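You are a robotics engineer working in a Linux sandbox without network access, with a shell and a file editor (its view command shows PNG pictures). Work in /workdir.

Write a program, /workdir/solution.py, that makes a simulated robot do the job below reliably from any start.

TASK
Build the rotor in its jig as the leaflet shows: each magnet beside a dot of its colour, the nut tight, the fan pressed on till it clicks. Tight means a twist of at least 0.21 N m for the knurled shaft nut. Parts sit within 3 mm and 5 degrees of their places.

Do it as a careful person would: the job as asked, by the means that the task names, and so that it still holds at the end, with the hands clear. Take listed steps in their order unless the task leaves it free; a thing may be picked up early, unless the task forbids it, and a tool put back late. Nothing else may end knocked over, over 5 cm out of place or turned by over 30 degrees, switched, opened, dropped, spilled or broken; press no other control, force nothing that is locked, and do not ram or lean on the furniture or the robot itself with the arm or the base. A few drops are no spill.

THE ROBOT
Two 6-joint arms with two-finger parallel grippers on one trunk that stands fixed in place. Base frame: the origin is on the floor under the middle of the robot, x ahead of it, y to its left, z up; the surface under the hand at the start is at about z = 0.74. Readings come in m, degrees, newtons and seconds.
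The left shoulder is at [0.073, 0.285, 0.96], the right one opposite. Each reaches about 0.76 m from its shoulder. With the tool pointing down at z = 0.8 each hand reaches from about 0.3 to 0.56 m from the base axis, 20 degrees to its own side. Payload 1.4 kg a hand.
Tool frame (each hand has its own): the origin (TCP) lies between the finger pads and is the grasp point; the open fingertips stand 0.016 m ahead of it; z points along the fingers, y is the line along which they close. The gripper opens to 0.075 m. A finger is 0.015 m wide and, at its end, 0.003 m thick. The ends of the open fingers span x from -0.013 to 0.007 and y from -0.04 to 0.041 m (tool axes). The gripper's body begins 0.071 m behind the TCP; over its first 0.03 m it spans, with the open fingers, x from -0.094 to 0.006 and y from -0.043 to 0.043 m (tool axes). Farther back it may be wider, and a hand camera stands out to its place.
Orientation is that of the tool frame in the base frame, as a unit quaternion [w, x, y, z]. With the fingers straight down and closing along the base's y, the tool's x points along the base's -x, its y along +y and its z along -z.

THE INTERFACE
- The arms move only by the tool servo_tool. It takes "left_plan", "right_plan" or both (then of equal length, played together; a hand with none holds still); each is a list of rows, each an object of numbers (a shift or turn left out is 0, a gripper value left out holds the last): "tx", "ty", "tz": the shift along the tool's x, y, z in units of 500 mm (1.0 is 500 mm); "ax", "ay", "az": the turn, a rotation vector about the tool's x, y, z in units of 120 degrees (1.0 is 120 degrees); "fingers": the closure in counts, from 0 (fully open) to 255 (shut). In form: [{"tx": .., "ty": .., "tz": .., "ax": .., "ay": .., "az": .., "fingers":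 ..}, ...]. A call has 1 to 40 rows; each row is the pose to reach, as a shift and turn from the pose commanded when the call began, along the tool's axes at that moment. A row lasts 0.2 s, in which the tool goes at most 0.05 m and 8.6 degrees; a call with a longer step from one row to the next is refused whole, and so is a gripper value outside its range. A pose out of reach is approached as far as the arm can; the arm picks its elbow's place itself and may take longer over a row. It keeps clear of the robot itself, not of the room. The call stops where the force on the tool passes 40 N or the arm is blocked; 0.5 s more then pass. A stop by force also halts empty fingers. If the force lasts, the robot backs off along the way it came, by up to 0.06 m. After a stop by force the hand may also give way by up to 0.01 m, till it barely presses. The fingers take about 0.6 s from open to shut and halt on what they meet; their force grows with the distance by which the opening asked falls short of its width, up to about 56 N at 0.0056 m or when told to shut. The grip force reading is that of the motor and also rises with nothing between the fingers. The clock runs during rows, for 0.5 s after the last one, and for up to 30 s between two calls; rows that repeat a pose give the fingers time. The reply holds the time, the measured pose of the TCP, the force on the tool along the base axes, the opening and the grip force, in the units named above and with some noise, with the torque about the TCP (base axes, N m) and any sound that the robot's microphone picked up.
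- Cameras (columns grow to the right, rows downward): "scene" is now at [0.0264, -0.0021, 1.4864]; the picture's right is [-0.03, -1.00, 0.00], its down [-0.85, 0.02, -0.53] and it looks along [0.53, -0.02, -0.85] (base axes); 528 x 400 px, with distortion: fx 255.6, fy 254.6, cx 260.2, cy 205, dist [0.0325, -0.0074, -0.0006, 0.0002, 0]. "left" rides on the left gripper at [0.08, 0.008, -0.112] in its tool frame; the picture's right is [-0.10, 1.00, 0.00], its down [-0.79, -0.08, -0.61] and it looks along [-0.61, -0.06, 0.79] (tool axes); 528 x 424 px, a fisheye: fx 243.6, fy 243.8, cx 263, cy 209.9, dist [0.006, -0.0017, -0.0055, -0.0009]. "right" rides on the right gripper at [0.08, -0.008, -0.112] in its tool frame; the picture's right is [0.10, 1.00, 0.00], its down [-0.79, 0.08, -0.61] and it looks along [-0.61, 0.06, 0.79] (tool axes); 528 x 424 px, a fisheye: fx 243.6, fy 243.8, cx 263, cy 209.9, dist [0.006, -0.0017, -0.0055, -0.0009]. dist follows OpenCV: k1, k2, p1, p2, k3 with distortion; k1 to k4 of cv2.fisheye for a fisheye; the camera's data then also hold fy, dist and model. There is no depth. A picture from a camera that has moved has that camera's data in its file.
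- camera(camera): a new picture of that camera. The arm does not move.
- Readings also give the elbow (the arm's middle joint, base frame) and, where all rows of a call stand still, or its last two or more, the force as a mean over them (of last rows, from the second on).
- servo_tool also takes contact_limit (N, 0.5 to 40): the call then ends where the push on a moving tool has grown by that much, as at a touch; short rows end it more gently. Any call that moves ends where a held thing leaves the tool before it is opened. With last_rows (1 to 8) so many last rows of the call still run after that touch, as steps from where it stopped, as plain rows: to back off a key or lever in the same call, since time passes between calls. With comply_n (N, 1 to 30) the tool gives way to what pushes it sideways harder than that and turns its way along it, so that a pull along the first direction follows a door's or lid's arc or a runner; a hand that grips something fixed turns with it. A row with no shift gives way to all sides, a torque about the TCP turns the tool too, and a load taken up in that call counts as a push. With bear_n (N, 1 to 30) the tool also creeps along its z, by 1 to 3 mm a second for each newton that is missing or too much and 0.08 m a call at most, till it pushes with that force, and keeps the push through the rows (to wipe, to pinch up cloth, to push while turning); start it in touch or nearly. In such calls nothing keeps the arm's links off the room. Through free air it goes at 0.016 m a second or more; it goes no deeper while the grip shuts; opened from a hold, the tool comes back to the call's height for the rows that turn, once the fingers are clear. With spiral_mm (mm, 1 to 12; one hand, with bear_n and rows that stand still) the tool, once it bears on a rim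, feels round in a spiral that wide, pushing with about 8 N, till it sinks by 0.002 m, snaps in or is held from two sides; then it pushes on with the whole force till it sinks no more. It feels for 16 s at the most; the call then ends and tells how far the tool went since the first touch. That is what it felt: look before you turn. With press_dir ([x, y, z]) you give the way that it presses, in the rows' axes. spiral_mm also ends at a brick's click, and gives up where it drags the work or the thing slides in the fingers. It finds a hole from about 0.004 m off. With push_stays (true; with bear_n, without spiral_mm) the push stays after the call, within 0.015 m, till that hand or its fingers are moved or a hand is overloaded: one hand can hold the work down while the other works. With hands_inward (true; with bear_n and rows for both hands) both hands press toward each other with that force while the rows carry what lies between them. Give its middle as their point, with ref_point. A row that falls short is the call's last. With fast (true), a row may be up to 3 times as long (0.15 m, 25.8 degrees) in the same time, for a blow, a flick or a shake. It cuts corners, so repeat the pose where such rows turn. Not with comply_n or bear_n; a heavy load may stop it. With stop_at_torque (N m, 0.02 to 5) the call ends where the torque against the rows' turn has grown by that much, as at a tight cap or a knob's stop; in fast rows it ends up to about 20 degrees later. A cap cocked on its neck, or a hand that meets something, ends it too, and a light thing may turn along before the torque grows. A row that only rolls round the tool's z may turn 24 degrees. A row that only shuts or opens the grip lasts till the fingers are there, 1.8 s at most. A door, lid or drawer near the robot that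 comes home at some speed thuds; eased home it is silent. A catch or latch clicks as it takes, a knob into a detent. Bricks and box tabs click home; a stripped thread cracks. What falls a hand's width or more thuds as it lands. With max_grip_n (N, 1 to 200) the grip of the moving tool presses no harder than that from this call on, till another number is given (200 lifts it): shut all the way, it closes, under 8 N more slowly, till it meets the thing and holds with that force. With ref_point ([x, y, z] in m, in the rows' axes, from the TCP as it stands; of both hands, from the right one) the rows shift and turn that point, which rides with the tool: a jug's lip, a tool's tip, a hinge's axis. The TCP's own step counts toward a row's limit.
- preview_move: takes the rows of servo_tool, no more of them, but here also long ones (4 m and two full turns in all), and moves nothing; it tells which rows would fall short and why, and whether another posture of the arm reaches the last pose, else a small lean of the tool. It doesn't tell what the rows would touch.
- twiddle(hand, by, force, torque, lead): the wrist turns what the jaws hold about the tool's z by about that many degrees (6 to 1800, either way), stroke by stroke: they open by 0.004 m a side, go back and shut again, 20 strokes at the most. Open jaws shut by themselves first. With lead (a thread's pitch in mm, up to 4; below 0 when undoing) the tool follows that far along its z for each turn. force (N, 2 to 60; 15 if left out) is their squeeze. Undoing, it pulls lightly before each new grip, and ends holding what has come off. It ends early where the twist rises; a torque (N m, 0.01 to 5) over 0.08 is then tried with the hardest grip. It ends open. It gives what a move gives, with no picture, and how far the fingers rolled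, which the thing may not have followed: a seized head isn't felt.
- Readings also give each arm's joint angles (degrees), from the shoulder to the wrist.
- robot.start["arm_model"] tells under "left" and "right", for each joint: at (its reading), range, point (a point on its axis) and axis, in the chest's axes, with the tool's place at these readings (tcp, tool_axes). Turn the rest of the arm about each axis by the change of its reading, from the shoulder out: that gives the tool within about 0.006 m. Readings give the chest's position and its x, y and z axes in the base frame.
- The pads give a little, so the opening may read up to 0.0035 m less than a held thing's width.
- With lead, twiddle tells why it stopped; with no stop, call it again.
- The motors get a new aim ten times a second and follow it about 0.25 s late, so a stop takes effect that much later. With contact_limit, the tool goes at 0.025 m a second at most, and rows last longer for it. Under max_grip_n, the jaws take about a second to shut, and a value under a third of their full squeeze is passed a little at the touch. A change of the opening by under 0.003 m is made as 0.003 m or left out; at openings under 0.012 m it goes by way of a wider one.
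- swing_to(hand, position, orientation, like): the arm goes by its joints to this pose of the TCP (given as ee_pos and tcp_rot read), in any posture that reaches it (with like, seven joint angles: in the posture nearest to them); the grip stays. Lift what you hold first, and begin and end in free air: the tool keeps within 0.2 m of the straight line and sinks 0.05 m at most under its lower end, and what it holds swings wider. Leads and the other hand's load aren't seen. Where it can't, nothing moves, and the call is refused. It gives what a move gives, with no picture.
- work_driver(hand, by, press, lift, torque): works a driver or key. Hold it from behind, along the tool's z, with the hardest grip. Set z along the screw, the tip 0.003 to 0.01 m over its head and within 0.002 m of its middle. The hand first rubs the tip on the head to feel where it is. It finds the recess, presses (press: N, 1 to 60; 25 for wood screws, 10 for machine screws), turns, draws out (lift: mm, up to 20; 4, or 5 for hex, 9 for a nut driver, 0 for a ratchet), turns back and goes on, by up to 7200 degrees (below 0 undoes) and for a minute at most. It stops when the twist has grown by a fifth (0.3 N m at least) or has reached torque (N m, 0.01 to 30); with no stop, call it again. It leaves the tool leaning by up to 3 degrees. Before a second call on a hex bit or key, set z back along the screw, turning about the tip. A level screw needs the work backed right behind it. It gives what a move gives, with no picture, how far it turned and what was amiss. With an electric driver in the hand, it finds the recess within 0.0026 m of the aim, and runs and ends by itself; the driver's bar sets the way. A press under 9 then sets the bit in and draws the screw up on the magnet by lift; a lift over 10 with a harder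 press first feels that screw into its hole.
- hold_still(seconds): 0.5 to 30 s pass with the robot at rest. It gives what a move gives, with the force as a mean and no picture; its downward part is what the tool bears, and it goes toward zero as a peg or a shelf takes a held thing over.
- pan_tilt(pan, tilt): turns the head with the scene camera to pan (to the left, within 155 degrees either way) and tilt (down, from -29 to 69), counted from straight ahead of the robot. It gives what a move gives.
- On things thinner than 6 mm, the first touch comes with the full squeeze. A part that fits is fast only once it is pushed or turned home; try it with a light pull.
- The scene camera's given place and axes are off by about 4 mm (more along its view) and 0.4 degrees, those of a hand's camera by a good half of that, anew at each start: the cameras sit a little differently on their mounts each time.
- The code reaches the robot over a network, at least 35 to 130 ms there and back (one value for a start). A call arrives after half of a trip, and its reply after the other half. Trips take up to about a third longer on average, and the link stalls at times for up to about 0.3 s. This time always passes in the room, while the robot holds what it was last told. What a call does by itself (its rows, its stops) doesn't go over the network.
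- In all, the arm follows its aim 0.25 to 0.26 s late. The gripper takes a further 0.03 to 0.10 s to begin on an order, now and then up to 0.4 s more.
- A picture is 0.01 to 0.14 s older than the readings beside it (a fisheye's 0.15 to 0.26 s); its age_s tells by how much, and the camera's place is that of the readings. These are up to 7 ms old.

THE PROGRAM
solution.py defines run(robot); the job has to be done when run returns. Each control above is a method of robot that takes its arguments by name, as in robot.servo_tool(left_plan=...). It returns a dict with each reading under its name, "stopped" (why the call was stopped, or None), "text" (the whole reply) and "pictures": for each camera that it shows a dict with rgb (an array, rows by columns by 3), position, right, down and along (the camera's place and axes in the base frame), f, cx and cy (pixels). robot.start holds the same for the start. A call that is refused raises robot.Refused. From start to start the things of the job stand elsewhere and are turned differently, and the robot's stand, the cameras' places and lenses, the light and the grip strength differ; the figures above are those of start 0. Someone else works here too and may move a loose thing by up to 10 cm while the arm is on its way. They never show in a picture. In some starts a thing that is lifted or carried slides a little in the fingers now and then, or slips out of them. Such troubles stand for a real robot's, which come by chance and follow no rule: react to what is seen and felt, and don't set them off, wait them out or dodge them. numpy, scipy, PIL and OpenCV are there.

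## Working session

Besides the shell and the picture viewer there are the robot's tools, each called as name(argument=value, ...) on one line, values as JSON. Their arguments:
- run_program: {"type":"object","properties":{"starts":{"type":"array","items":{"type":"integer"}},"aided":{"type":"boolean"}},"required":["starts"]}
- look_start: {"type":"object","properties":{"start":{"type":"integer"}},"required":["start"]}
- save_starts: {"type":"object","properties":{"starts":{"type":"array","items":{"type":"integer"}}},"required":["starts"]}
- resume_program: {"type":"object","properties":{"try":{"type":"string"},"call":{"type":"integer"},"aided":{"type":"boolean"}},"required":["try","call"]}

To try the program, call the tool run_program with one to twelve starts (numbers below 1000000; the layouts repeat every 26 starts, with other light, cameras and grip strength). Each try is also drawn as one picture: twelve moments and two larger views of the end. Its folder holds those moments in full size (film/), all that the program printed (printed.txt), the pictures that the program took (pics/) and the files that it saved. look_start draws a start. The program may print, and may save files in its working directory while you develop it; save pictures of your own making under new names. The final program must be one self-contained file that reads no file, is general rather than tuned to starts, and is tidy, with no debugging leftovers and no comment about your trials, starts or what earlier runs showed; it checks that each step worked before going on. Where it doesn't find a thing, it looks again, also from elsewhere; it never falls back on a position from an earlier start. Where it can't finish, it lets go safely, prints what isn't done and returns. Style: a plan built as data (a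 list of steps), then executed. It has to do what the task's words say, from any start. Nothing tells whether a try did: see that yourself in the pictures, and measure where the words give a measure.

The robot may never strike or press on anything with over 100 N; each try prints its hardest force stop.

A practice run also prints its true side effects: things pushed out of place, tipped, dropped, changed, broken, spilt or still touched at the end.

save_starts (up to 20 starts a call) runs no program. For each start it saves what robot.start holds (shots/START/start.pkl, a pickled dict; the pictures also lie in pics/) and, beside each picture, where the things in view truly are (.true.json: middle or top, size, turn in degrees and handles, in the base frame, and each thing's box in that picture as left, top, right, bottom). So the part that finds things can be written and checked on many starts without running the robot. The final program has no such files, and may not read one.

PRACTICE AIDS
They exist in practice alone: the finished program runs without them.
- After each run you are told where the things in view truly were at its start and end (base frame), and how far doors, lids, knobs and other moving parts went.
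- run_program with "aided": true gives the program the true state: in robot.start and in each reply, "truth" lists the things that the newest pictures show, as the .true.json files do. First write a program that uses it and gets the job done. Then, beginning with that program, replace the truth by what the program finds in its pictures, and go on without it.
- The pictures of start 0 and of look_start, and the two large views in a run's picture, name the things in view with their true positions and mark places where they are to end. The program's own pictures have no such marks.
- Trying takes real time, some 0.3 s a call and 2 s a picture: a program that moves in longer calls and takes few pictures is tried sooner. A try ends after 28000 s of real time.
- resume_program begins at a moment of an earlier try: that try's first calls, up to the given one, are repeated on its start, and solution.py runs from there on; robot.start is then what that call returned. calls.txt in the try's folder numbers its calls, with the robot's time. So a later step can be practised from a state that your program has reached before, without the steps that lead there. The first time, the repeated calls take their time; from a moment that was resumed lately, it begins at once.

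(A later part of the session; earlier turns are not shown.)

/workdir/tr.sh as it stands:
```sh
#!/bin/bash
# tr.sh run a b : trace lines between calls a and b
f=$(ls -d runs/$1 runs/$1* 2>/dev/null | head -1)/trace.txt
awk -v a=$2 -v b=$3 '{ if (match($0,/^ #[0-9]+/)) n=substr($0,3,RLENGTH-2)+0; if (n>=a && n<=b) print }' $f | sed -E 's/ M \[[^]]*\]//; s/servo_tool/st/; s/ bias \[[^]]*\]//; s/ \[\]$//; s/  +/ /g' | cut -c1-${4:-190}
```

run_program(starts=[0,2,3,4,6,9,10,13,16,18,19,22], aided=true)

```text
start 0: the program ran to its end; ended at 430 s after 217 calls; force stops 0; side effects: none; picture: runs/045_start0/film.png
truly, at the start (base frame, m): collared shaft middle [0.423, 0.203, 0.797], turned -64.0 degrees; slotted core middle [0.344, 0.042, 0.756], turned -101.0 degrees; brass end ring middle [0.614, -0.154, 0.747], turned -115.0 degrees; red magnet middle [0.402, -0.17, 0.761], turned -71.0 degrees; blue magnet middle [0.417, -0.215, 0.761], turned -71.0 degrees; red magnet middle [0.432, -0.259, 0.761], turned -71.0 degrees; blue magnet middle [0.447, -0.155, 0.761], turned -71.0 degrees; red magnet middle [0.462, -0.199, 0.761], turned -71.0 degrees; blue magnet middle [0.477, -0.244, 0.761], turned -71.0 degrees; knurled shaft nut middle [0.589, -0.225, 0.746], turned 67.0 degrees; cooling fan middle [0.665, -0.308, 0.747], turned -167.0 degrees; magnet holder middle [0.439, -0.207, 0.747], turned -71.0 degrees; shaft holder middle [0.605, 0.04, 0.754], turned -90.0 degrees
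truly, at the end (base frame, m): collared shaft middle [0.36, 0.106, 0.76], turned -97.0 degrees; slotted core middle [0.344, 0.042, 0.756], turned -101.0 degrees; brass end ring middle [0.614, -0.154, 0.747], turned -115.0 degrees; red magnet middle [0.402, -0.17, 0.761], turned -71.0 degrees; blue magnet middle [0.417, -0.215, 0.761], turned -71.0 degrees; red magnet middle [0.432, -0.259, 0.761], turned -71.0 degrees; blue magnet middle [0.447, -0.155, 0.761], turned -71.0 degrees; red magnet middle [0.462, -0.199, 0.761], turned -71.0 degrees; blue magnet middle [0.477, -0.244, 0.761], turned -71.0 degrees; knurled shaft nut middle [0.589, -0.225, 0.746], turned 67.0 degrees; cooling fan middle [0.665, -0.308, 0.747], turned -167.0 degrees; shaft holder middle [0.605, 0.04, 0.754], turned -90.0 degrees; magnet holder middle [0.439, -0.207, 0.747], turned -71.0 degrees
#42 set the shaft into the jig: the shaft slipped out of the fingers
#73 set the shaft into the jig: the shaft isn't where it was
#127 set the shaft into the jig: the shaft isn't where it was
#161 set the shaft into the jig: the arm can't go there
#180 set the shaft into the jig: the arm can't go there
#181 letting go: swing_to was refused: it found no way there; nothing moved
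#199 set the shaft into the jig: the arm can't go there
#200 letting go: swing_to was refused: it found no way there; nothing moved
#202 letting go: the arm can't go there
#203 letting go: swing_to was refused: it found no way there; nothing moved
#205 letting go: the arm can't go there
#205 take the hands clear: swing_to was refused: it found no way there; nothing moved
#207 letting go: the arm can't go there
#208 letting go: swing_to was refused: it found no way there; nothing moved
#210 letting go: the arm can't go there
#211 letting go: swing_to was refused: it found no way there; nothing moved
#211 NOT DONE set the shaft into the jig

start 2: the program ran to its end; ended at 115 s after 78 calls; force stops 0; side effects: none; picture: runs/045_start2/film.png
truly, at the start (base frame, m): collared shaft middle [0.395, 0.127, 0.797], turned -50.0 degrees; slotted core middle [0.647, 0.039, 0.756], turned -154.0 degrees; brass end ring middle [0.43, 0.221, 0.747], turned 126.0 degrees; red magnet middle [0.407, 0.003, 0.761], turned -55.0 degrees; blue magnet middle [0.434, -0.035, 0.761], turned -55.0 degrees; red magnet middle [0.461, -0.074, 0.761], turned -55.0 degrees; blue magnet middle [0.446, 0.031, 0.761], turned -55.0 degrees; red magnet middle [0.473, -0.008, 0.761], turned -55.0 degrees; blue magnet middle [0.5, -0.046, 0.761], turned -55.0 degrees; knurled shaft nut middle [0.619, -0.086, 0.746], turned 108.0 degrees; cooling fan middle [0.673, -0.16, 0.747], turned -2.0 degrees; magnet holder middle [0.454, -0.022, 0.747], turned -55.0 degrees; shaft holder middle [0.605, 0.24, 0.754], turned -90.0 degrees
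truly, at the end (base frame, m): collared shaft middle [0.362, 0.066, 0.76], turned -68.0 degrees; slotted core middle [0.647, 0.039, 0.756], turned -154.0 degrees; brass end ring middle [0.43, 0.221, 0.747], turned 126.0 degrees; red magnet middle [0.407, 0.003, 0.761], turned -55.0 degrees; blue magnet middle [0.434, -0.035, 0.761], turned -55.0 degrees; red magnet middle [0.461, -0.074, 0.761], turned -55.0 degrees; blue magnet middle [0.446, 0.031, 0.761], turned -55.0 degrees; red magnet middle [0.473, -0.008, 0.761], turned -55.0 degrees; blue magnet middle [0.5, -0.046, 0.761], turned -55.0 degrees; knurled shaft nut middle [0.619, -0.086, 0.746], turned 108.0 degrees; cooling fan middle [0.673, -0.16, 0.747], turned -2.0 degrees; magnet holder middle [0.454, -0.022, 0.747], turned -55.0 degrees; shaft holder middle [0.605, 0.24, 0.754], turned -90.0 degrees
#36 set the shaft into the jig: the shaft slipped out of the fingers
#61 set the shaft into the jig: the arm can't go there
#62 letting go: swing_to was refused: it found no way there; nothing moved
#64 letting go: the arm can't go there
#65 letting go: swing_to was refused: it found no way there; nothing moved
#67 letting go: the arm can't go there
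#67 take the hands clear: swing_to was refused: it found no way there; nothing moved
#69 letting go: the arm can't go there
#70 letting go: swing_to was refused: it found no way there; nothing moved
#72 letting go: the arm can't go there
#73 letting go: swing_to was refused: it found no way there; nothing moved
#73 NOT DONE set the shaft into the jig

start 3: the program ran to its end; ended at 1969 s after 1027 calls; force stops 0; side effects: none; picture: runs/045_start3/film.png
truly, at the start (base frame, m): collared shaft middle [0.44, 0.122, 0.797], turned 103.0 degrees; slotted core middle [0.43, 0.009, 0.756], turned 153.0 degrees; brass end ring middle [0.457, 0.223, 0.747], turned -119.0 degrees; red magnet middle [0.422, -0.076, 0.761], turned -86.0 degrees; blue magnet middle [0.426, -0.123, 0.761], turned -86.0 degrees; red magnet middle [0.43, -0.17, 0.761], turned -86.0 degrees; blue magnet middle [0.47, -0.073, 0.761], turned -86.0 degrees; red magnet middle [0.474, -0.119, 0.761], turned -86.0 degrees; blue magnet middle [0.477, -0.166, 0.761], turned -86.0 degrees; knurled shaft nut middle [0.6, -0.118, 0.746], turned 76.0 degrees; cooling fan middle [0.711, -0.23, 0.747], turned -125.0 degrees; magnet holder middle [0.45, -0.121, 0.747], turned -86.0 degrees; shaft holder middle [0.605, 0.19, 0.754], turned -90.0 degrees
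truly, at the end (base frame, m): collared shaft middle [0.608, 0.193, 0.805], turned 150.0 degrees; slotted core middle [0.43, 0.009, 0.756], turned 153.0 degrees; brass end ring middle [0.457, 0.223, 0.747], turned -119.0 degrees; red magnet middle [0.422, -0.076, 0.761], turned -86.0 degrees; blue magnet middle [0.426, -0.123, 0.761], turned -86.0 degrees; red magnet middle [0.43, -0.17, 0.761], turned -86.0 degrees; blue magnet middle [0.47, -0.073, 0.761], turned -86.0 degrees; red magnet middle [0.474, -0.119, 0.761], turned -86.0 degrees; blue magnet middle [0.477, -0.166, 0.761], turned -86.0 degrees; knurled shaft nut middle [0.6, -0.118, 0.746], turned 76.0 degrees; cooling fan middle [0.711, -0.23, 0.747], turned -125.0 degrees
#35 set the shaft into the jig: the shaft slipped out of the fingers
#54 set the shaft into the jig: the grip missed the shaft
#73 set the shaft into the jig: the grip missed the shaft
#92 set the shaft into the jig: the grip missed the shaft
#241 set the shaft into the jig: the shaft can't be found
#319 set the shaft into the jig: the shaft can't be found
#397 set the shaft into the jig: the shaft can't be found
#475 set the shaft into the jig: the shaft can't be found
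#553 set the shaft into the jig: the shaft can't be found
#631 set the shaft into the jig: the shaft can't be found
#709 set the shaft into the jig: the shaft can't be found
#787 set the shaft into the jig: the shaft can't be found
#865 set the shaft into the jig: the shaft can't be found
#943 set the shaft into the jig: the shaft can't be found
#1021 set the shaft into the jig: the shaft can't be found
#1027 NOT DONE set the shaft into the jig

start 4: the program ran to its end; ended at 776 s after 433 calls; force stops 0; side effects: none; picture: runs/045_start4/film.png
truly, at the start (base frame, m): collared shaft middle [0.659, 0.132, 0.797], turned 21.0 degrees; slotted core middle [0.387, 0.075, 0.756], turned 97.0 degrees; brass end ring middle [0.489, 0.452, 0.747], turned 142.0 degrees; red magnet middle [0.471, -0.055, 0.761], turned -90.0 degrees; blue magnet middle [0.471, -0.102, 0.761], turned -90.0 degrees; red magnet middle [0.472, -0.149, 0.761], turned -90.0 degrees; blue magnet middle [0.519, -0.055, 0.761], turned -90.0 degrees; red magnet middle [0.519, -0.102, 0.761], turned -90.0 degrees; blue magnet middle [0.52, -0.149, 0.761], turned -90.0 degrees; knurled shaft nut middle [0.685, 0.014, 0.746], turned 22.0 degrees; cooling fan middle [0.655, -0.088, 0.747], turned -38.0 degrees; magnet holder middle [0.495, -0.102, 0.747], turned -90.0 degrees; shaft holder middle [0.605, 0.24, 0.754], turned -90.0 degrees
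truly, at the end (base frame, m): collared shaft middle [0.386, -0.033, 0.76], turned -158.0 degrees; slotted core middle [0.387, 0.075, 0.756], turned 97.0 degrees; brass end ring middle [0.489, 0.452, 0.747], turned 142.0 degrees; red magnet middle [0.471, -0.055, 0.761], turned -90.0 degrees; blue magnet middle [0.471, -0.102, 0.761], turned -90.0 degrees; red magnet middle [0.472, -0.149, 0.761], turned -90.0 degrees; blue magnet middle [0.519, -0.055, 0.761], turned -90.0 degrees; red magnet middle [0.519, -0.102, 0.761], turned -90.0 degrees; blue magnet middle [0.52, -0.149, 0.761], turned -90.0 degrees; knurled shaft nut middle [0.685, 0.014, 0.746], turned 22.0 degrees; cooling fan middle [0.655, -0.088, 0.747], turned -38.0 degrees
#36 set the shaft into the jig: the shaft slipped out of the fingers
#103 set the shaft into the jig: the shaft isn't where it was
#123 set the shaft into the jig: the shaft isn't where it was
#146 set the shaft into the jig: the grip missed the shaft
#200 set the shaft into the jig: the grip missed the shaft
#221 set the shaft into the jig: the shaft isn't where it was
#246 set the shaft into the jig: the grip missed the shaft
#269 set the shaft into the jig: the shaft isn't where it was
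#294 set the shaft into the jig: the grip missed the shaft
#316 set the shaft into the jig: the grip missed the shaft
#335 set the shaft into the jig: the shaft isn't where it was
#358 set the shaft into the jig: the grip missed the shaft
#377 set the shaft into the jig: the shaft isn't where it was
#400 set the shaft into the jig: the grip missed the shaft
#427 set the shaft into the jig: the grip missed the shaft
#433 NOT DONE set the shaft into the jig

start 6: the program ran to its end; ended at 737 s after 401 calls; force stops 0; side effects: none; picture: runs/045_start6/film.png
truly, at the start (base frame, m): collared shaft middle [0.436, 0.118, 0.797], turned -36.0 degrees; slotted core middle [0.615, 0.381, 0.756], turned 30.0 degrees; brass end ring middle [0.465, 0.276, 0.747], turned 83.0 degrees; red magnet middle [0.414, -0.009, 0.761], turned -58.0 degrees; blue magnet middle [0.438, -0.049, 0.761], turned -58.0 degrees; red magnet middle [0.463, -0.089, 0.761], turned -58.0 degrees; blue magnet middle [0.455, 0.016, 0.761], turned -58.0 degrees; red magnet middle [0.479, -0.024, 0.761], turned -58.0 degrees; blue magnet middle [0.504, -0.064, 0.761], turned -58.0 degrees; knurled shaft nut middle [0.625, -0.064, 0.746], turned -44.0 degrees; cooling fan middle [0.647, -0.15, 0.747], turned 35.0 degrees; magnet holder middle [0.459, -0.036, 0.747], turned -58.0 degrees
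truly, at the end (base frame, m): collared shaft middle [0.332, 0.078, 0.76], turned 65.0 degrees; slotted core middle [0.615, 0.381, 0.756], turned 30.0 degrees; brass end ring middle [0.465, 0.276, 0.747], turned 83.0 degrees; red magnet middle [0.414, -0.009, 0.761], turned -59.0 degrees; blue magnet middle [0.438, -0.049, 0.761], turned -59.0 degrees; red magnet middle [0.463, -0.089, 0.761], turned -59.0 degrees; blue magnet middle [0.455, 0.016, 0.761], turned -59.0 degrees; red magnet middle [0.479, -0.024, 0.761], turned -59.0 degrees; blue magnet middle [0.504, -0.064, 0.761], turned -59.0 degrees; knurled shaft nut middle [0.625, -0.064, 0.746], turned -44.0 degrees; cooling fan middle [0.647, -0.15, 0.747], turned 35.0 degrees
#35 set the shaft into the jig: the shaft slipped out of the fingers
#63 set the shaft into the jig: the shaft isn't where it was
#83 set the shaft into the jig: the grip missed the shaft
#105 set the shaft into the jig: the shaft isn't where it was
#122 set the shaft into the jig: the shaft isn't where it was
#138 set the shaft into the jig: the shaft isn't where it was
#188 set the shaft into the jig: the shaft isn't where it was
#205 set the shaft into the jig: the shaft isn't where it was
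#224 set the shaft into the jig: the grip missed the shaft
#246 set the shaft into the jig: the grip missed the shaft
#264 set the shaft into the jig: the shaft isn't where it was
#281 set the shaft into the jig: the shaft isn't where it was
#301 set the shaft into the jig: the grip missed the shaft
#366 set the shaft into the jig: the shaft isn't where it was
#393 set the shaft into the jig: the shaft slipped out of the fingers
#401 NOT DONE set the shaft into the jig

start 9: the program ran to its end; ended at 93 s after 63 calls; force stops 0; side effects: none; picture: runs/045_start9/film.png
truly, at the start (base frame, m): collared shaft middle [0.519, 0.345, 0.797], turned -77.0 degrees; slotted core middle [0.424, 0.107, 0.756], turned -126.0 degrees; brass end ring middle [0.643, 0.009, 0.747], turned -53.0 degrees; red magnet middle [0.394, -0.132, 0.761], turned -84.0 degrees; blue magnet middle [0.399, -0.179, 0.761], turned -84.0 degrees; red magnet middle [0.404, -0.225, 0.761], turned -84.0 degrees; blue magnet middle [0.442, -0.127, 0.761], turned -84.0 degrees; red magnet middle [0.447, -0.174, 0.761], turned -84.0 degrees; blue magnet middle [0.452, -0.22, 0.761], turned -84.0 degrees; knurled shaft nut middle [0.51, -0.173, 0.746], turned -123.0 degrees; cooling fan middle [0.57, -0.314, 0.747], turned 54.0 degrees; shaft holder middle [0.605, 0.14, 0.754], turned -90.0 degrees; magnet holder middle [0.423, -0.176, 0.747], turned -84.0 degrees
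truly, at the end (base frame, m): collared shaft middle [0.535, 0.0, 0.814], turned -90.0 degrees; slotted core middle [0.424, 0.107, 0.756], turned -126.0 degrees; brass end ring middle [0.643, 0.009, 0.747], turned -53.0 degrees; red magnet middle [0.394, -0.132, 0.761], turned -84.0 degrees; blue magnet middle [0.399, -0.179, 0.761], turned -84.0 degrees; red magnet middle [0.404, -0.225, 0.761], turned -84.0 degrees; blue magnet middle [0.442, -0.127, 0.761], turned -84.0 degrees; red magnet middle [0.447, -0.174, 0.761], turned -84.0 degrees; blue magnet middle [0.452, -0.22, 0.761], turned -84.0 degrees; knurled shaft nut middle [0.51, -0.173, 0.746], turned -123.0 degrees; cooling fan middle [0.57, -0.314, 0.747], turned 54.0 degrees; shaft holder middle [0.605, 0.14, 0.754], turned -90.0 degrees; magnet holder middle [0.423, -0.176, 0.747], turned -84.0 degrees; leaflet middle [0.802, -0.08, 0.873], turned -91.0 degrees
#63 done, twist 0.00 t 92.8

start 10: the program ran to its end; ended at 580 s after 281 calls; force stops 0; side effects: none; picture: runs/045_start10/film.png
truly, at the start (base frame, m): collared shaft middle [0.45, 0.163, 0.797], turned 122.0 degrees; slotted core middle [0.568, 0.435, 0.756], turned -13.0 degrees; brass end ring middle [0.421, 0.278, 0.747], turned 170.0 degrees; red magnet middle [0.432, -0.022, 0.761], turned -60.0 degrees; blue magnet middle [0.456, -0.063, 0.761], turned -60.0 degrees; red magnet middle [0.479, -0.104, 0.761], turned -60.0 degrees; blue magnet middle [0.473, 0.002, 0.761], turned -60.0 degrees; red magnet middle [0.497, -0.039, 0.761], turned -60.0 degrees; blue magnet middle [0.521, -0.079, 0.761], turned -60.0 degrees; knurled shaft nut middle [0.602, 0.024, 0.746], turned -42.0 degrees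; cooling fan middle [0.649, -0.064, 0.747], turned 180.0 degrees; magnet holder middle [0.476, -0.051, 0.747], turned -60.0 degrees
truly, at the end (base frame, m): collared shaft middle [0.537, 0.116, 0.764], turned -128.0 degrees; slotted core middle [0.568, 0.435, 0.756], turned -13.0 degrees; brass end ring middle [0.421, 0.278, 0.747], turned 170.0 degrees; red magnet middle [0.432, -0.022, 0.761], turned -60.0 degrees; blue magnet middle [0.456, -0.063, 0.761], turned -60.0 degrees; red magnet middle [0.479, -0.104, 0.761], turned -60.0 degrees; blue magnet middle [0.473, 0.002, 0.761], turned -60.0 degrees; red magnet middle [0.497, -0.039, 0.761], turned -60.0 degrees; blue magnet middle [0.521, -0.079, 0.761], turned -60.0 degrees; knurled shaft nut middle [0.602, 0.024, 0.746], turned -42.0 degrees; cooling fan middle [0.649, -0.064, 0.747], turned 180.0 degrees
#38 set the shaft into the jig: the shaft slipped out of the fingers
#82 set the shaft into the jig: the shaft can't be found
#103 set the shaft into the jig: the shaft is out of reach
#113 set the shaft into the jig: the shaft is out of reach
#123 set the shaft into the jig: the shaft is out of reach
#133 set the shaft into the jig: the shaft is out of reach
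#146 set the shaft into the jig: the shaft isn't where it was
#179 set the shaft into the jig: the shaft can't be found
#200 set the shaft into the jig: the shaft is out of reach
#210 set the shaft into the jig: the shaft is out of reach
#230 set the shaft into the jig: the shaft is out of reach
#240 set the shaft into the jig: the shaft is out of reach
#250 set the shaft into the jig: the shaft is out of reach
#265 set the shaft into the jig: the shaft isn't where it was
#276 set the shaft into the jig: the shaft is out of reach
#281 NOT DONE set the shaft into the jig

start 13: the program ran to its end; ended at 791 s after 430 calls; force stops 0; side effects: none; picture: runs/045_start13/film.png
truly, at the start (base frame, m): collared shaft middle [0.657, -0.08, 0.797], turned 97.0 degrees; slotted core middle [0.521, 0.259, 0.756], turned 20.0 degrees; brass end ring middle [0.408, 0.067, 0.747], turned -162.0 degrees; red magnet middle [0.427, -0.119, 0.761], turned -66.0 degrees; blue magnet middle [0.446, -0.162, 0.761], turned -66.0 degrees; red magnet middle [0.465, -0.205, 0.761], turned -66.0 degrees; blue magnet middle [0.471, -0.1, 0.761], turned -66.0 degrees; red magnet middle [0.49, -0.143, 0.761], turned -66.0 degrees; blue magnet middle [0.509, -0.186, 0.761], turned -66.0 degrees; knurled shaft nut middle [0.587, -0.117, 0.746], turned 19.0 degrees; cooling fan middle [0.654, -0.225, 0.747], turned 28.0 degrees; magnet holder middle [0.468, -0.152, 0.747], turned -66.0 degrees; shaft holder middle [0.605, 0.14, 0.754], turned -90.0 degrees
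truly, at the end (base frame, m): collared shaft middle [0.703, 0.093, 0.76], turned 126.0 degrees; slotted core middle [0.521, 0.259, 0.756], turned 20.0 degrees; brass end ring middle [0.408, 0.067, 0.747], turned -162.0 degrees; red magnet middle [0.427, -0.119, 0.761], turned -66.0 degrees; blue magnet middle [0.446, -0.162, 0.761], turned -66.0 degrees; red magnet middle [0.465, -0.205, 0.761], turned -66.0 degrees; blue magnet middle [0.471, -0.1, 0.761], turned -66.0 degrees; red magnet middle [0.49, -0.143, 0.761], turned -66.0 degrees; blue magnet middle [0.509, -0.186, 0.761], turned -66.0 degrees; knurled shaft nut middle [0.587, -0.117, 0.746], turned 19.0 degrees; cooling fan middle [0.654, -0.225, 0.747], turned 28.0 degrees
#47 set the shaft into the jig: the shaft slipped out of the fingers
#73 set the shaft into the jig: the shaft isn't where it was
#95 set the shaft into the jig: the shaft isn't where it was
#131 set the shaft into the jig: the shaft isn't where it was
#149 set the shaft into the jig: the shaft isn't where it was
#184 set the shaft into the jig: the shaft isn't where it was
#202 set the shaft into the jig: the shaft isn't where it was
#241 set the shaft into the jig: the shaft isn't where it was
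#260 set the shaft into the jig: the shaft isn't where it was
#298 set the shaft into the jig: the shaft isn't where it was
#314 set the shaft into the jig: the shaft isn't where it was
#350 set the shaft into the jig: the shaft isn't where it was
#368 set the shaft into the jig: the shaft isn't where it was
#384 set the shaft into the jig: the shaft isn't where it was
#421 set the shaft into the jig: the shaft isn't where it was
#430 NOT DONE set the shaft into the jig

start 16: the program ran to its end; ended at 2285 s after 1222 calls; force stops 0; side effects: none; picture: runs/045_start16/film.png
truly, at the start (base frame, m): collared shaft middle [0.591, 0.272, 0.797], turned 2.0 degrees; slotted core middle [0.363, -0.08, 0.756], turned 60.0 degrees; brass end ring middle [0.452, 0.068, 0.747], turned -72.0 degrees; red magnet middle [0.435, -0.215, 0.761], turned -83.0 degrees; blue magnet middle [0.44, -0.261, 0.761], turned -83.0 degrees; red magnet middle [0.446, -0.308, 0.761], turned -83.0 degrees; blue magnet middle [0.482, -0.209, 0.761], turned -83.0 degrees; red magnet middle [0.488, -0.256, 0.761], turned -83.0 degrees; blue magnet middle [0.493, -0.302, 0.761], turned -83.0 degrees; knurled shaft nut middle [0.721, -0.096, 0.746], turned 56.0 degrees; cooling fan middle [0.649, -0.275, 0.747], turned 6.0 degrees; shaft holder middle [0.605, 0.04, 0.754], turned -90.0 degrees; magnet holder middle [0.464, -0.259, 0.747], turned -83.0 degrees
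truly, at the end (base frame, m): collared shaft middle [0.604, 0.041, 0.805], turned 8.0 degrees; slotted core middle [0.363, -0.08, 0.756], turned 60.0 degrees; brass end ring middle [0.452, 0.068, 0.747], turned -72.0 degrees; red magnet middle [0.435, -0.215, 0.761], turned -83.0 degrees; blue magnet middle [0.44, -0.261, 0.761], turned -83.0 degrees; red magnet middle [0.446, -0.308, 0.761], turned -83.0 degrees; blue magnet middle [0.482, -0.209, 0.761], turned -83.0 degrees; red magnet middle [0.488, -0.256, 0.761], turned -83.0 degrees; blue magnet middle [0.493, -0.302, 0.761], turned -83.0 degrees; knurled shaft nut middle [0.721, -0.096, 0.746], turned 56.0 degrees; cooling fan middle [0.649, -0.275, 0.747], turned 6.0 degrees; magnet holder middle [0.464, -0.259, 0.747], turned -83.0 degrees
#41 set the shaft into the jig: the shaft slipped out of the fingers
#61 set the shaft into the jig: the shaft isn't where it was
#82 set the shaft into the jig: the shaft isn't where it was
#101 set the shaft into the jig: the shaft isn't where it was
#293 set the shaft into the jig: the shaft can't be found
#389 set the shaft into the jig: the shaft can't be found
#485 set the shaft into the jig: the shaft can't be found
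#580 set the shaft into the jig: the shaft can't be found
#676 set the shaft into the jig: the shaft can't be found
#772 set the shaft into the jig: the shaft can't be found
#868 set the shaft into the jig: the shaft can't be found
#964 set the shaft into the jig: the shaft can't be found
#1060 set the shaft into the jig: the shaft can't be found
#1155 set the shaft into the jig: the shaft can't be found
#1215 set the shaft into the jig: the shaft isn't where it was
#1222 NOT DONE set the shaft into the jig

start 18: the program ran to its end; ended at 2971 s after 1373 calls; force stops 0; side effects: none; picture: runs/045_start18/film.png
truly, at the start (base frame, m): collared shaft middle [0.478, 0.069, 0.797], turned 164.0 degrees; slotted core middle [0.434, 0.18, 0.756], turned 143.0 degrees; brass end ring middle [0.329, 0.188, 0.747], turned -15.0 degrees; red magnet middle [0.444, -0.013, 0.761], turned -115.0 degrees; blue magnet middle [0.424, -0.056, 0.761], turned -115.0 degrees; red magnet middle [0.404, -0.098, 0.761], turned -115.0 degrees; blue magnet middle [0.487, -0.033, 0.761], turned -115.0 degrees; red magnet middle [0.467, -0.076, 0.761], turned -115.0 degrees; blue magnet middle [0.448, -0.119, 0.761], turned -115.0 degrees; knurled shaft nut middle [0.692, 0.022, 0.746], turned 146.0 degrees; cooling fan middle [0.612, -0.027, 0.747], turned -14.0 degrees; magnet holder middle [0.446, -0.066, 0.747], turned -115.0 degrees; shaft holder middle [0.655, 0.24, 0.754], turned -90.0 degrees
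truly, at the end (base frame, m): collared shaft middle [0.62, -0.073, 0.76], turned -148.0 degrees; slotted core middle [0.434, 0.18, 0.756], turned 143.0 degrees; brass end ring middle [0.329, 0.188, 0.747], turned -15.0 degrees; red magnet middle [0.444, -0.013, 0.761], turned -115.0 degrees; blue magnet middle [0.424, -0.056, 0.761], turned -115.0 degrees; red magnet middle [0.404, -0.098, 0.761], turned -115.0 degrees; blue magnet middle [0.487, -0.033, 0.761], turned -115.0 degrees; red magnet middle [0.467, -0.076, 0.761], turned -115.0 degrees; blue magnet middle [0.448, -0.119, 0.761], turned -115.0 degrees; knurled shaft nut middle [0.692, 0.022, 0.746], turned 146.0 degrees; cooling fan middle [0.652, -0.052, 0.747], turned -17.0 degrees
#39 set the shaft into the jig: the shaft slipped out of the fingers
#139 set the shaft into the jig: the shaft can't be found
#238 set the shaft into the jig: the shaft can't be found
#338 set the shaft into the jig: the shaft can't be found
#437 set the shaft into the jig: the shaft is out of reach
#506 set the shaft into the jig: the shaft is out of reach
#605 set the shaft into the jig: the shaft is out of reach
#704 set the shaft into the jig: the shaft can't be found
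#803 set the shaft into the jig: the shaft can't be found
#902 set the shaft into the jig: the shaft can't be found
#1001 set the shaft into the jig: the shaft is out of reach
#1101 set the shaft into the jig: the shaft can't be found
#1201 set the shaft into the jig: the shaft can't be found
#1300 set the shaft into the jig: the shaft can't be found
#1367 set the shaft into the jig: the shaft is out of reach
#1373 NOT DONE set the shaft into the jig

start 19: the program ran to its end; ended at 734 s after 412 calls; force stops 0; side effects: none; picture: runs/045_start19/film.png
truly, at the start (base frame, m): collared shaft middle [0.399, 0.33, 0.797], turned 135.0 degrees; slotted core middle [0.704, 0.017, 0.756], turned -34.0 degrees; brass end ring middle [0.531, 0.135, 0.747], turned -137.0 degrees; red magnet middle [0.403, -0.058, 0.761], turned -93.0 degrees; blue magnet middle [0.4, -0.105, 0.761], turned -93.0 degrees; red magnet middle [0.398, -0.152, 0.761], turned -93.0 degrees; blue magnet middle [0.45, -0.06, 0.761], turned -93.0 degrees; red magnet middle [0.448, -0.107, 0.761], turned -93.0 degrees; blue magnet middle [0.446, -0.154, 0.761], turned -93.0 degrees; knurled shaft nut middle [0.706, -0.1, 0.746], turned -26.0 degrees; cooling fan middle [0.627, -0.149, 0.747], turned -27.0 degrees; magnet holder middle [0.424, -0.106, 0.747], turned -93.0 degrees; shaft holder middle [0.655, 0.14, 0.754], turned -90.0 degrees
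truly, at the end (base frame, m): collared shaft middle [0.418, 0.03, 0.76], turned -134.0 degrees; slotted core middle [0.704, 0.017, 0.756], turned -34.0 degrees; brass end ring middle [0.531, 0.135, 0.747], turned -137.0 degrees; red magnet middle [0.403, -0.058, 0.761], turned -93.0 degrees; blue magnet middle [0.4, -0.105, 0.761], turned -93.0 degrees; red magnet middle [0.398, -0.152, 0.761], turned -93.0 degrees; blue magnet middle [0.45, -0.06, 0.761], turned -93.0 degrees; red magnet middle [0.448, -0.107, 0.761], turned -93.0 degrees; blue magnet middle [0.446, -0.154, 0.761], turned -93.0 degrees; knurled shaft nut middle [0.706, -0.1, 0.746], turned -26.0 degrees; cooling fan middle [0.627, -0.149, 0.747], turned -27.0 degrees
#39 set the shaft into the jig: the shaft slipped out of the fingers
#58 set the shaft into the jig: the grip missed the shaft
#78 set the shaft into the jig: the grip missed the shaft
#96 set the shaft into the jig: the shaft isn't where it was
#112 set the shaft into the jig: the shaft isn't where it was
#132 set the shaft into the jig: the grip missed the shaft
#154 set the shaft into the jig: the grip missed the shaft
#215 set the shaft into the jig: the shaft isn't where it was
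#235 set the shaft into the jig: the shaft isn't where it was
#259 set the shaft into the jig: the shaft isn't where it was
#281 set the shaft into the jig: the grip missed the shaft
#303 set the shaft into the jig: the grip missed the shaft
#323 set the shaft into the jig: the shaft isn't where it was
#341 set the shaft into the jig: the shaft isn't where it was
#405 set the shaft into the jig: the shaft isn't where it was
#412 NOT DONE set the shaft into the jig

start 22: the program ran to its end; ended at 181 s after 124 calls; force stops 0; side effects: none; picture: runs/045_start22/film.png
truly, at the start (base frame, m): collared shaft middle [0.317, 0.12, 0.797], turned 102.0 degrees; slotted core middle [0.416, -0.014, 0.756], turned -96.0 degrees; brass end ring middle [0.439, 0.258, 0.747], turned -23.0 degrees; red magnet middle [0.428, -0.149, 0.761], turned -93.0 degrees; blue magnet middle [0.426, -0.196, 0.761], turned -93.0 degrees; red magnet middle [0.423, -0.243, 0.761], turned -93.0 degrees; blue magnet middle [0.476, -0.151, 0.761], turned -93.0 degrees; red magnet middle [0.474, -0.198, 0.761], turned -93.0 degrees; blue magnet middle [0.471, -0.245, 0.761], turned -93.0 degrees; knurled shaft nut middle [0.56, -0.213, 0.746], turned -88.0 degrees; cooling fan middle [0.62, -0.312, 0.747], turned -145.0 degrees; magnet holder middle [0.45, -0.197, 0.747], turned -93.0 degrees; shaft holder middle [0.605, 0.14, 0.754], turned -90.0 degrees
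truly, at the end (base frame, m): collared shaft middle [0.535, 0.0, 0.814], turned -89.0 degrees; slotted core middle [0.416, -0.014, 0.756], turned -96.0 degrees; brass end ring middle [0.439, 0.258, 0.747], turned -23.0 degrees; red magnet middle [0.428, -0.149, 0.761], turned -93.0 degrees; blue magnet middle [0.426, -0.196, 0.761], turned -93.0 degrees; red magnet middle [0.423, -0.243, 0.761], turned -93.0 degrees; blue magnet middle [0.476, -0.151, 0.761], turned -93.0 degrees; red magnet middle [0.474, -0.198, 0.761], turned -93.0 degrees; blue magnet middle [0.471, -0.245, 0.761], turned -93.0 degrees; knurled shaft nut middle [0.56, -0.213, 0.746], turned -88.0 degrees; cooling fan middle [0.62, -0.312, 0.747], turned -145.0 degrees; shaft holder middle [0.629, 0.144, 0.754], turned -88.0 degrees; magnet holder middle [0.45, -0.197, 0.747], turned -93.0 degrees; leaflet middle [0.809, -0.025, 0.873], turned -94.0 degrees
#124 done, twist 0.00 t 180.8
```

```bash
cd /workdir && ./tr.sh 045_start3 30 175 150 | grep -vE " settle " | head -130
```

```text
 #30 look l [-0.2 -0. -0.3] ji86 st87 co58 sh67 ri93
 #31 st l 45 F [-0.4, 1.0, 0.6] w 10.6 g 41.6
attached shaft (441.1 124.9 0.2) tilt -0.1,-0.3 yaw -166.9 TRUE (440 123 0) tilt 0 yaw 194
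DROP shaft (453.6 130.7 17.6) tilt 11.8,0.4 yaw 174.0
 #34 st l 200 F [1.2, -1.3, 0.1] w 24.8 g 0.2
 #35 st l 200 F [-0.4, -0.3, 0.1] w 0.0 g 44.8
!! set the shaft into the jig: the shaft slipped out of the fingers
 #36 st l 200 F [-0.6, -0.4, 0.2] w 11.9 g 0.1
 #38 st l 200 F [3.6, -1.7, 1.0] w 74.6 g 0.1
 #40 look l [ 1.3 1.6 -0.5] ho98 ji82 st64 co69 sh2 ri100 nu94
rests shaft False [-82.3 79.5 -0.1] TRUE (543 220 -25) tilt 100 yaw -19
 #42 look l [0.8 0.2 0. ] ho98 ji86 st66 co73 sh3 ri89 nu96
spot shaft True (492.5 239.4 35.9) tilt 53.2,-14.3 yaw 165.0 TRUE (543 220 -25) tilt 100 yaw -19
 #44 look l [ 0.7 1.4 -1.2] ho97 ji75 st83 co80 sh74 ri87
 #46 look l [-0.5 -1.3 -0.3] ji88 st75 sh50 ri100
examined shaft True (496.2 247.0 33.6) tilt 49.1,-27.4 yaw 147.5 TRUE (543 220 -25) tilt 100 yaw -19
located shaft (496.2 247.0 33.6) tilt 49.1,-27.4 yaw 147.5 TRUE (543 220 -25) tilt 100 yaw -19 
way shaft 35.1 left cost 7.6 w12 pitch 124 via (405.8 66.9 35.9) tilt 14.3,53.2 yaw -105.0
 #47 st l 200 F [5.0, -0.2, 0.9] w 32.0 g 0.1
 #49 look l [ 0.4 3. -2.1] ho95 ji90 st82 co83 sh66 ri75 nu84
 #51 look l [ 0.4 -0.3 0.3] ho94 ji90 st71 co89 sh72 ri73 nu77
 #53 look l [-0.3 -1.5 0.2] ho94 ji87 st65 co85 sh77 ri70 nu83
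 #54 st l 200 F [0.1, 0.4, 3.0] w 12.9 g 58.8
!! set the shaft into the jig: the grip missed the shaft
 #55 st l 200 F [-0.3, -0.4, 1.8] w 24.8 g 0.0
 #57 st l 200 F [-1.5, -0.2, -0.9] w 74.6 g 0.2
 #59 look l [-0.1 -0.4 -1.1] ho100 ji89 st90 co65 sh7 ri100
rests shaft False [-39.4 196.6 33.4] TRUE (543 220 -25) tilt 100 yaw -19
 #61 look l [ 0.4 1.5 -0. ] ho100 ji86 st96 co81 sh65 ri96 nu96
spot shaft True (496.2 246.3 35.9) tilt 48.3,-26.5 yaw 151.2 TRUE (543 220 -25) tilt 100 yaw -19
 #63 look l [ 0.5 1.4 -0.4] ho97 ji76 st91 co79 sh79 ri88
 #65 look l [-0.8 -1.4 -0.8] ji89 st92 sh48 ri100
examined shaft True (496.2 247.0 34.2) tilt 48.9,-27.8 yaw 150.3 TRUE (543 220 -25) tilt 100 yaw -19
located shaft (496.2 247.0 34.2) tilt 48.9,-27.8 yaw 150.3 TRUE (543 220 -25) tilt 100 yaw -19 
way shaft 38.2 left cost 7.3 w12 pitch 141 via (447.5 167.6 35.9) tilt -27.5,-47.7 yaw 60.0
 #66 st l 200 F [-1.7, 0.3, 0.8] w 32.3 g 0.1
 #68 look l [-0.7 -0.5 -1.6] ho100 ji92 st80 co83 sh83 ri78 nu70
 #70 look l [ 0.7 2. -0. ] ho100 ji60 co80 sh95 ri72
 #72 look l [-0.1 0.3 -0.1] ho100 ji59 co76 sh95 ri68
 #73 st l 200 F [-0.9, 0.6, 5.6] w 13.2 g 59.4
!! set the shaft into the jig: the grip missed the shaft
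 #74 st l 200 F [-0.4, 0.2, 0.1] w 25.1 g 0.0
 #76 st l 200 F [3.4, -0.4, -1.3] w 74.9 g 0.1
 #78 look l [-0.4 -0.6 -1.1] ho96 ji86 st93 co69 sh6 ri100
rests shaft False [-39.2 196.8 33.4] TRUE (543 220 -25) tilt 100 yaw -19
 #80 look l [0.6 2.2 0.1] ho100 ji85 st98 co76 sh74 ri88 nu92
spot shaft True (497.7 246.8 35.9) tilt 48.0,-27.0 yaw 150.6 TRUE (543 220 -25) tilt 100 yaw -19
 #82 look l [ 0.4 0.9 -0.2] ho97 ji79 st93 co79 sh73 ri85
 #84 look l [-0.7 -1.4 -0.6] ji89 st98 sh52 ri100
examined shaft True (496.6 246.9 34.1) tilt 48.9,-27.7 yaw 150.5 TRUE (543 220 -25) tilt 100 yaw -19
located shaft (496.6 246.9 34.1) tilt 48.9,-27.7 yaw 150.5 TRUE (543 220 -25) tilt 100 yaw -19 
way shaft 39.8 left cost 12.5 w12 pitch 116 via (377.6 27.5 35.9) tilt -47.7,-27.5 yaw 30.0
 #85 st l 200 F [1.3, 0.2, 0.3] w 32.3 g 0.1
 #87 look l [0.7 2. 0.2] ho95 ji88 st92 co79 sh54 ri74 nu100
 #89 look l [-0.1 -0.2 0.4] ho94 ji87 st88 co85 sh65 ri69 nu84
 #91 look l [-0.3 -1.6 0. ] ho100 ji86 st84 co83 sh66 ri67 nu80
 #92 st l 200 F [0.9, 0.7, 2.5] w 12.9 g 58.9
!! set the shaft into the jig: the grip missed the shaft
 #93 st l 200 F [-0.6, -0.1, 0.5] w 24.8 g 0.1
 #95 st l 200 F [-0.3, 1.7, -1.3] w 74.6 g 0.0
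 #97 look l [-0.6 -0.8 -0.8] ho100 ji84 st95 co69 sh5 ri100
rests shaft False [-39.3 196.6 33.8] TRUE (543 219 -25) tilt 100 yaw -20
 #99 look l [0.4 1.3 0.5] ho100 ji84 st100 co82 sh69 ri91 nu92
spot shaft True (497.9 247.8 35.9) tilt 47.4,-28.0 yaw 149.4 TRUE (543 219 -25) tilt 100 yaw -20
 #101 look l [0.2 1. 0.1] ho97 ji89 st95 co78 sh69 ri84
 #103 look l [-0.3 -1.6 -0.4] ji95 st98 sh48 ri100
examined shaft True (496.9 247.2 34.4) tilt 48.4,-28.6 yaw 149.4 TRUE (543 219 -25) tilt 100 yaw -20
located shaft (496.9 247.2 34.4) tilt 48.4,-28.6 yaw 149.4 TRUE (543 219 -25) tilt 100 yaw -20 
way shaft 45.7 left cost 14.5 w12 pitch 148 via (291.1 -38.9 35.9) tilt 38.9,38.9 yaw -135.0
 #104 st l 200 F [-1.8, 0.6, -1.1] w 32.3 g 0.0
 #106 look l [-1. -0.2 -1.3] ho96 ji82 st84 co78 sh98 ri83
 #108 look l [0.6 1.8 0.4] ho100 ji55 co89 sh98 ri66
 #112 look l [-0. -0.5 0.2] ho100 ji63 co52 sh99 ri65
 #113 st l 200 F [2.1, -0.5, 2.5] w 10.9 g 59.1
attached shaft (497.1 247.6 33.4) tilt 48.2,-28.8 yaw 149.2 TRUE (542 221 -25) tilt 100 yaw -21
 #118 look l [-0. -1.3 -0.9] ho82 ji72 co61 sh95 nu58 held shaft [-1.9 -0.6 -0.5 0.4 -0.5 -0.7]
 #120 look l [-0.8 -0.5 -0.7] ho70 ji63 co70 sh98 nu53 held shaft [-0.2 -0.2 0. 0. -0. -0. ]
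 #127 look l [ 0.5 -0. 0.1] ho64 ji91 co60 sh99 nu50 held shaft [-0.1 -0.1 -0.1 0.1 -0.1 -0. ]
 feel 2.1 (0, 0, 0) -> [0.7 0.1 1.5] F [0.5, 0.1, -1.0] TRUE (331 -2 -30) tilt 106 yaw 60
 #129 st l 200 F [0.8, -0.9, -1.7] w 31.7 g 0.1
 #131 st l 200 F [0.1, -0.1, -1.3] w 74.6 g 0.0
 #133 look l [-1. -1. 0.2] ho96 ji95 co74 sh43 nu87
spot shaft True (295.7 -36.2 35.9) tilt 39.5,38.4 yaw -135.9 TRUE (333 0 -32) tilt 106 yaw 61
 #135 look l [ 1.2 1. -0.4] ho98 ji81 co69 sh59 nu92
 #137 look l [-1.4 -1.1 -0.2] ho92 ji88 st93 co73 sh38 ri87 nu92
 #139 look l [1.3 0.7 0.6] ho96 ji93 co68 sh46
examined shaft True (293.8 -35.6 35.9) tilt 38.5,39.4 yaw -134.4 TRUE (333 0 -32) tilt 106 yaw 61
located shaft (293.8 -35.6 35.9) tilt 38.5,39.4 yaw -134.4 TRUE (333 0 -32) tilt 106 yaw 61 
way shaft 13.3 left cost 13.3 w12 pitch 66 via (609.6 189.7 -0.1) tilt -0.2,0.1 yaw -0.8
 #140 st l 200 F [1.0, -0.9, -0.2] w 31.7 g 0.0
 #142 look l [-0.2 -0.9 -1.3] ho94 ji59 co67 sh57
 #144 look l [ 1.3 1.3 -0.2] ho96 co72 sh44
 #146 look l [0.1 0.1 0.1] ho96 co82 sh35
 #147 st l 200 F [1.0, -0.2, 3.3] w 10.6 g 59.0
attached shaft (294.2 -36.0 36.0) tilt 38.5,39.4 yaw -134.3 TRUE (332 0 -32) tilt 106 yaw 62
 #152 look l [-0.1 -1.2 -2. ] ho88 ji69 co83 sh70 ri74 nu92 held shaft [ 0.9 -0.9 -0.7 -1.1 -0.7 -0. ]
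 #154 look l [-0.1 -0.1 0.3] ho95 ji69 co85 sh74 ri77 nu92 held shaft [ 0.1 -0.1 -0.2 -0. -0. -0. ]
 #156 look l [ 0. 0.1 -0. ] ho90 ji69 co83 sh77 ri76 nu92 held shaft [-0. -0.1 -0.2 -0. 0. -0. ]
 feel 24.0 (0, 0, 0) -> [ 0.2 -0.2 23.9] F [-1.0, -0.5, -1.3] TRUE (608 191 22) tilt 1 yaw 240
 #158 look l [-0. -0.3 0.2] ho89 ji68 co84 sh75 ri71 nu100 held shaft [-0. -0.1 -0.2 -0. 0. -0. ]
 feel 19.0 (0, 0, 0) -> [-0.7 -0.4 18.5] F [-3.1, -1.0, -0.8] TRUE (607 191 16) tilt 1 yaw 240
 #160 look l [-0.1 -0.4 -0.1] ho93 ji69 co81 sh74 ri73 nu96 held shaft [-0. -0.1 -0.2 0. 0. -0. ]
 feel 10.0 (0, 0, 0) -> [ 0.7 -0.2 10.3] F [-4.0, -2.1, -0.5] TRUE (608 191 8) tilt 1 yaw 240
 #162 st l 200 F [-1.4, -0.9, -0.3] w 31.7 g 0.0
 #164 st l 200 F [-0.2, -0.4, -1.4] w 74.9 g 0.0
 #169 look l [ 0.2 0.3 -1.1] ho100 ji84 st94 co77 sh81 ri88 nu92
spot shaft True (632.6 128.0 42.9) tilt 1.3,55.1 yaw -91.4 TRUE (608 193 8) tilt 0 yaw 240
 #171 look l [0.6 0.8 0.2] ho98 ji77 st60 co75 sh19 ri85 nu91
 #173 look l [-0.3 -2.1 0.5] ji82 st47 sh26 ri91
 #175 look l [ 0.5 2.1 -0.9] ho100 ji79 st64 co74 sh14 ri100 nu96
examined shaft False (632.6 128.0 42.9) tilt 1.3,55.1 yaw -91.4 TRUE (608 193 8) tilt 0 yaw 240
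spot shaft True (648.8 244.1 35.9) tilt -1.3,-55.1 yaw 88.6 TRUE (608 193 8) tilt 0 yaw 240
```

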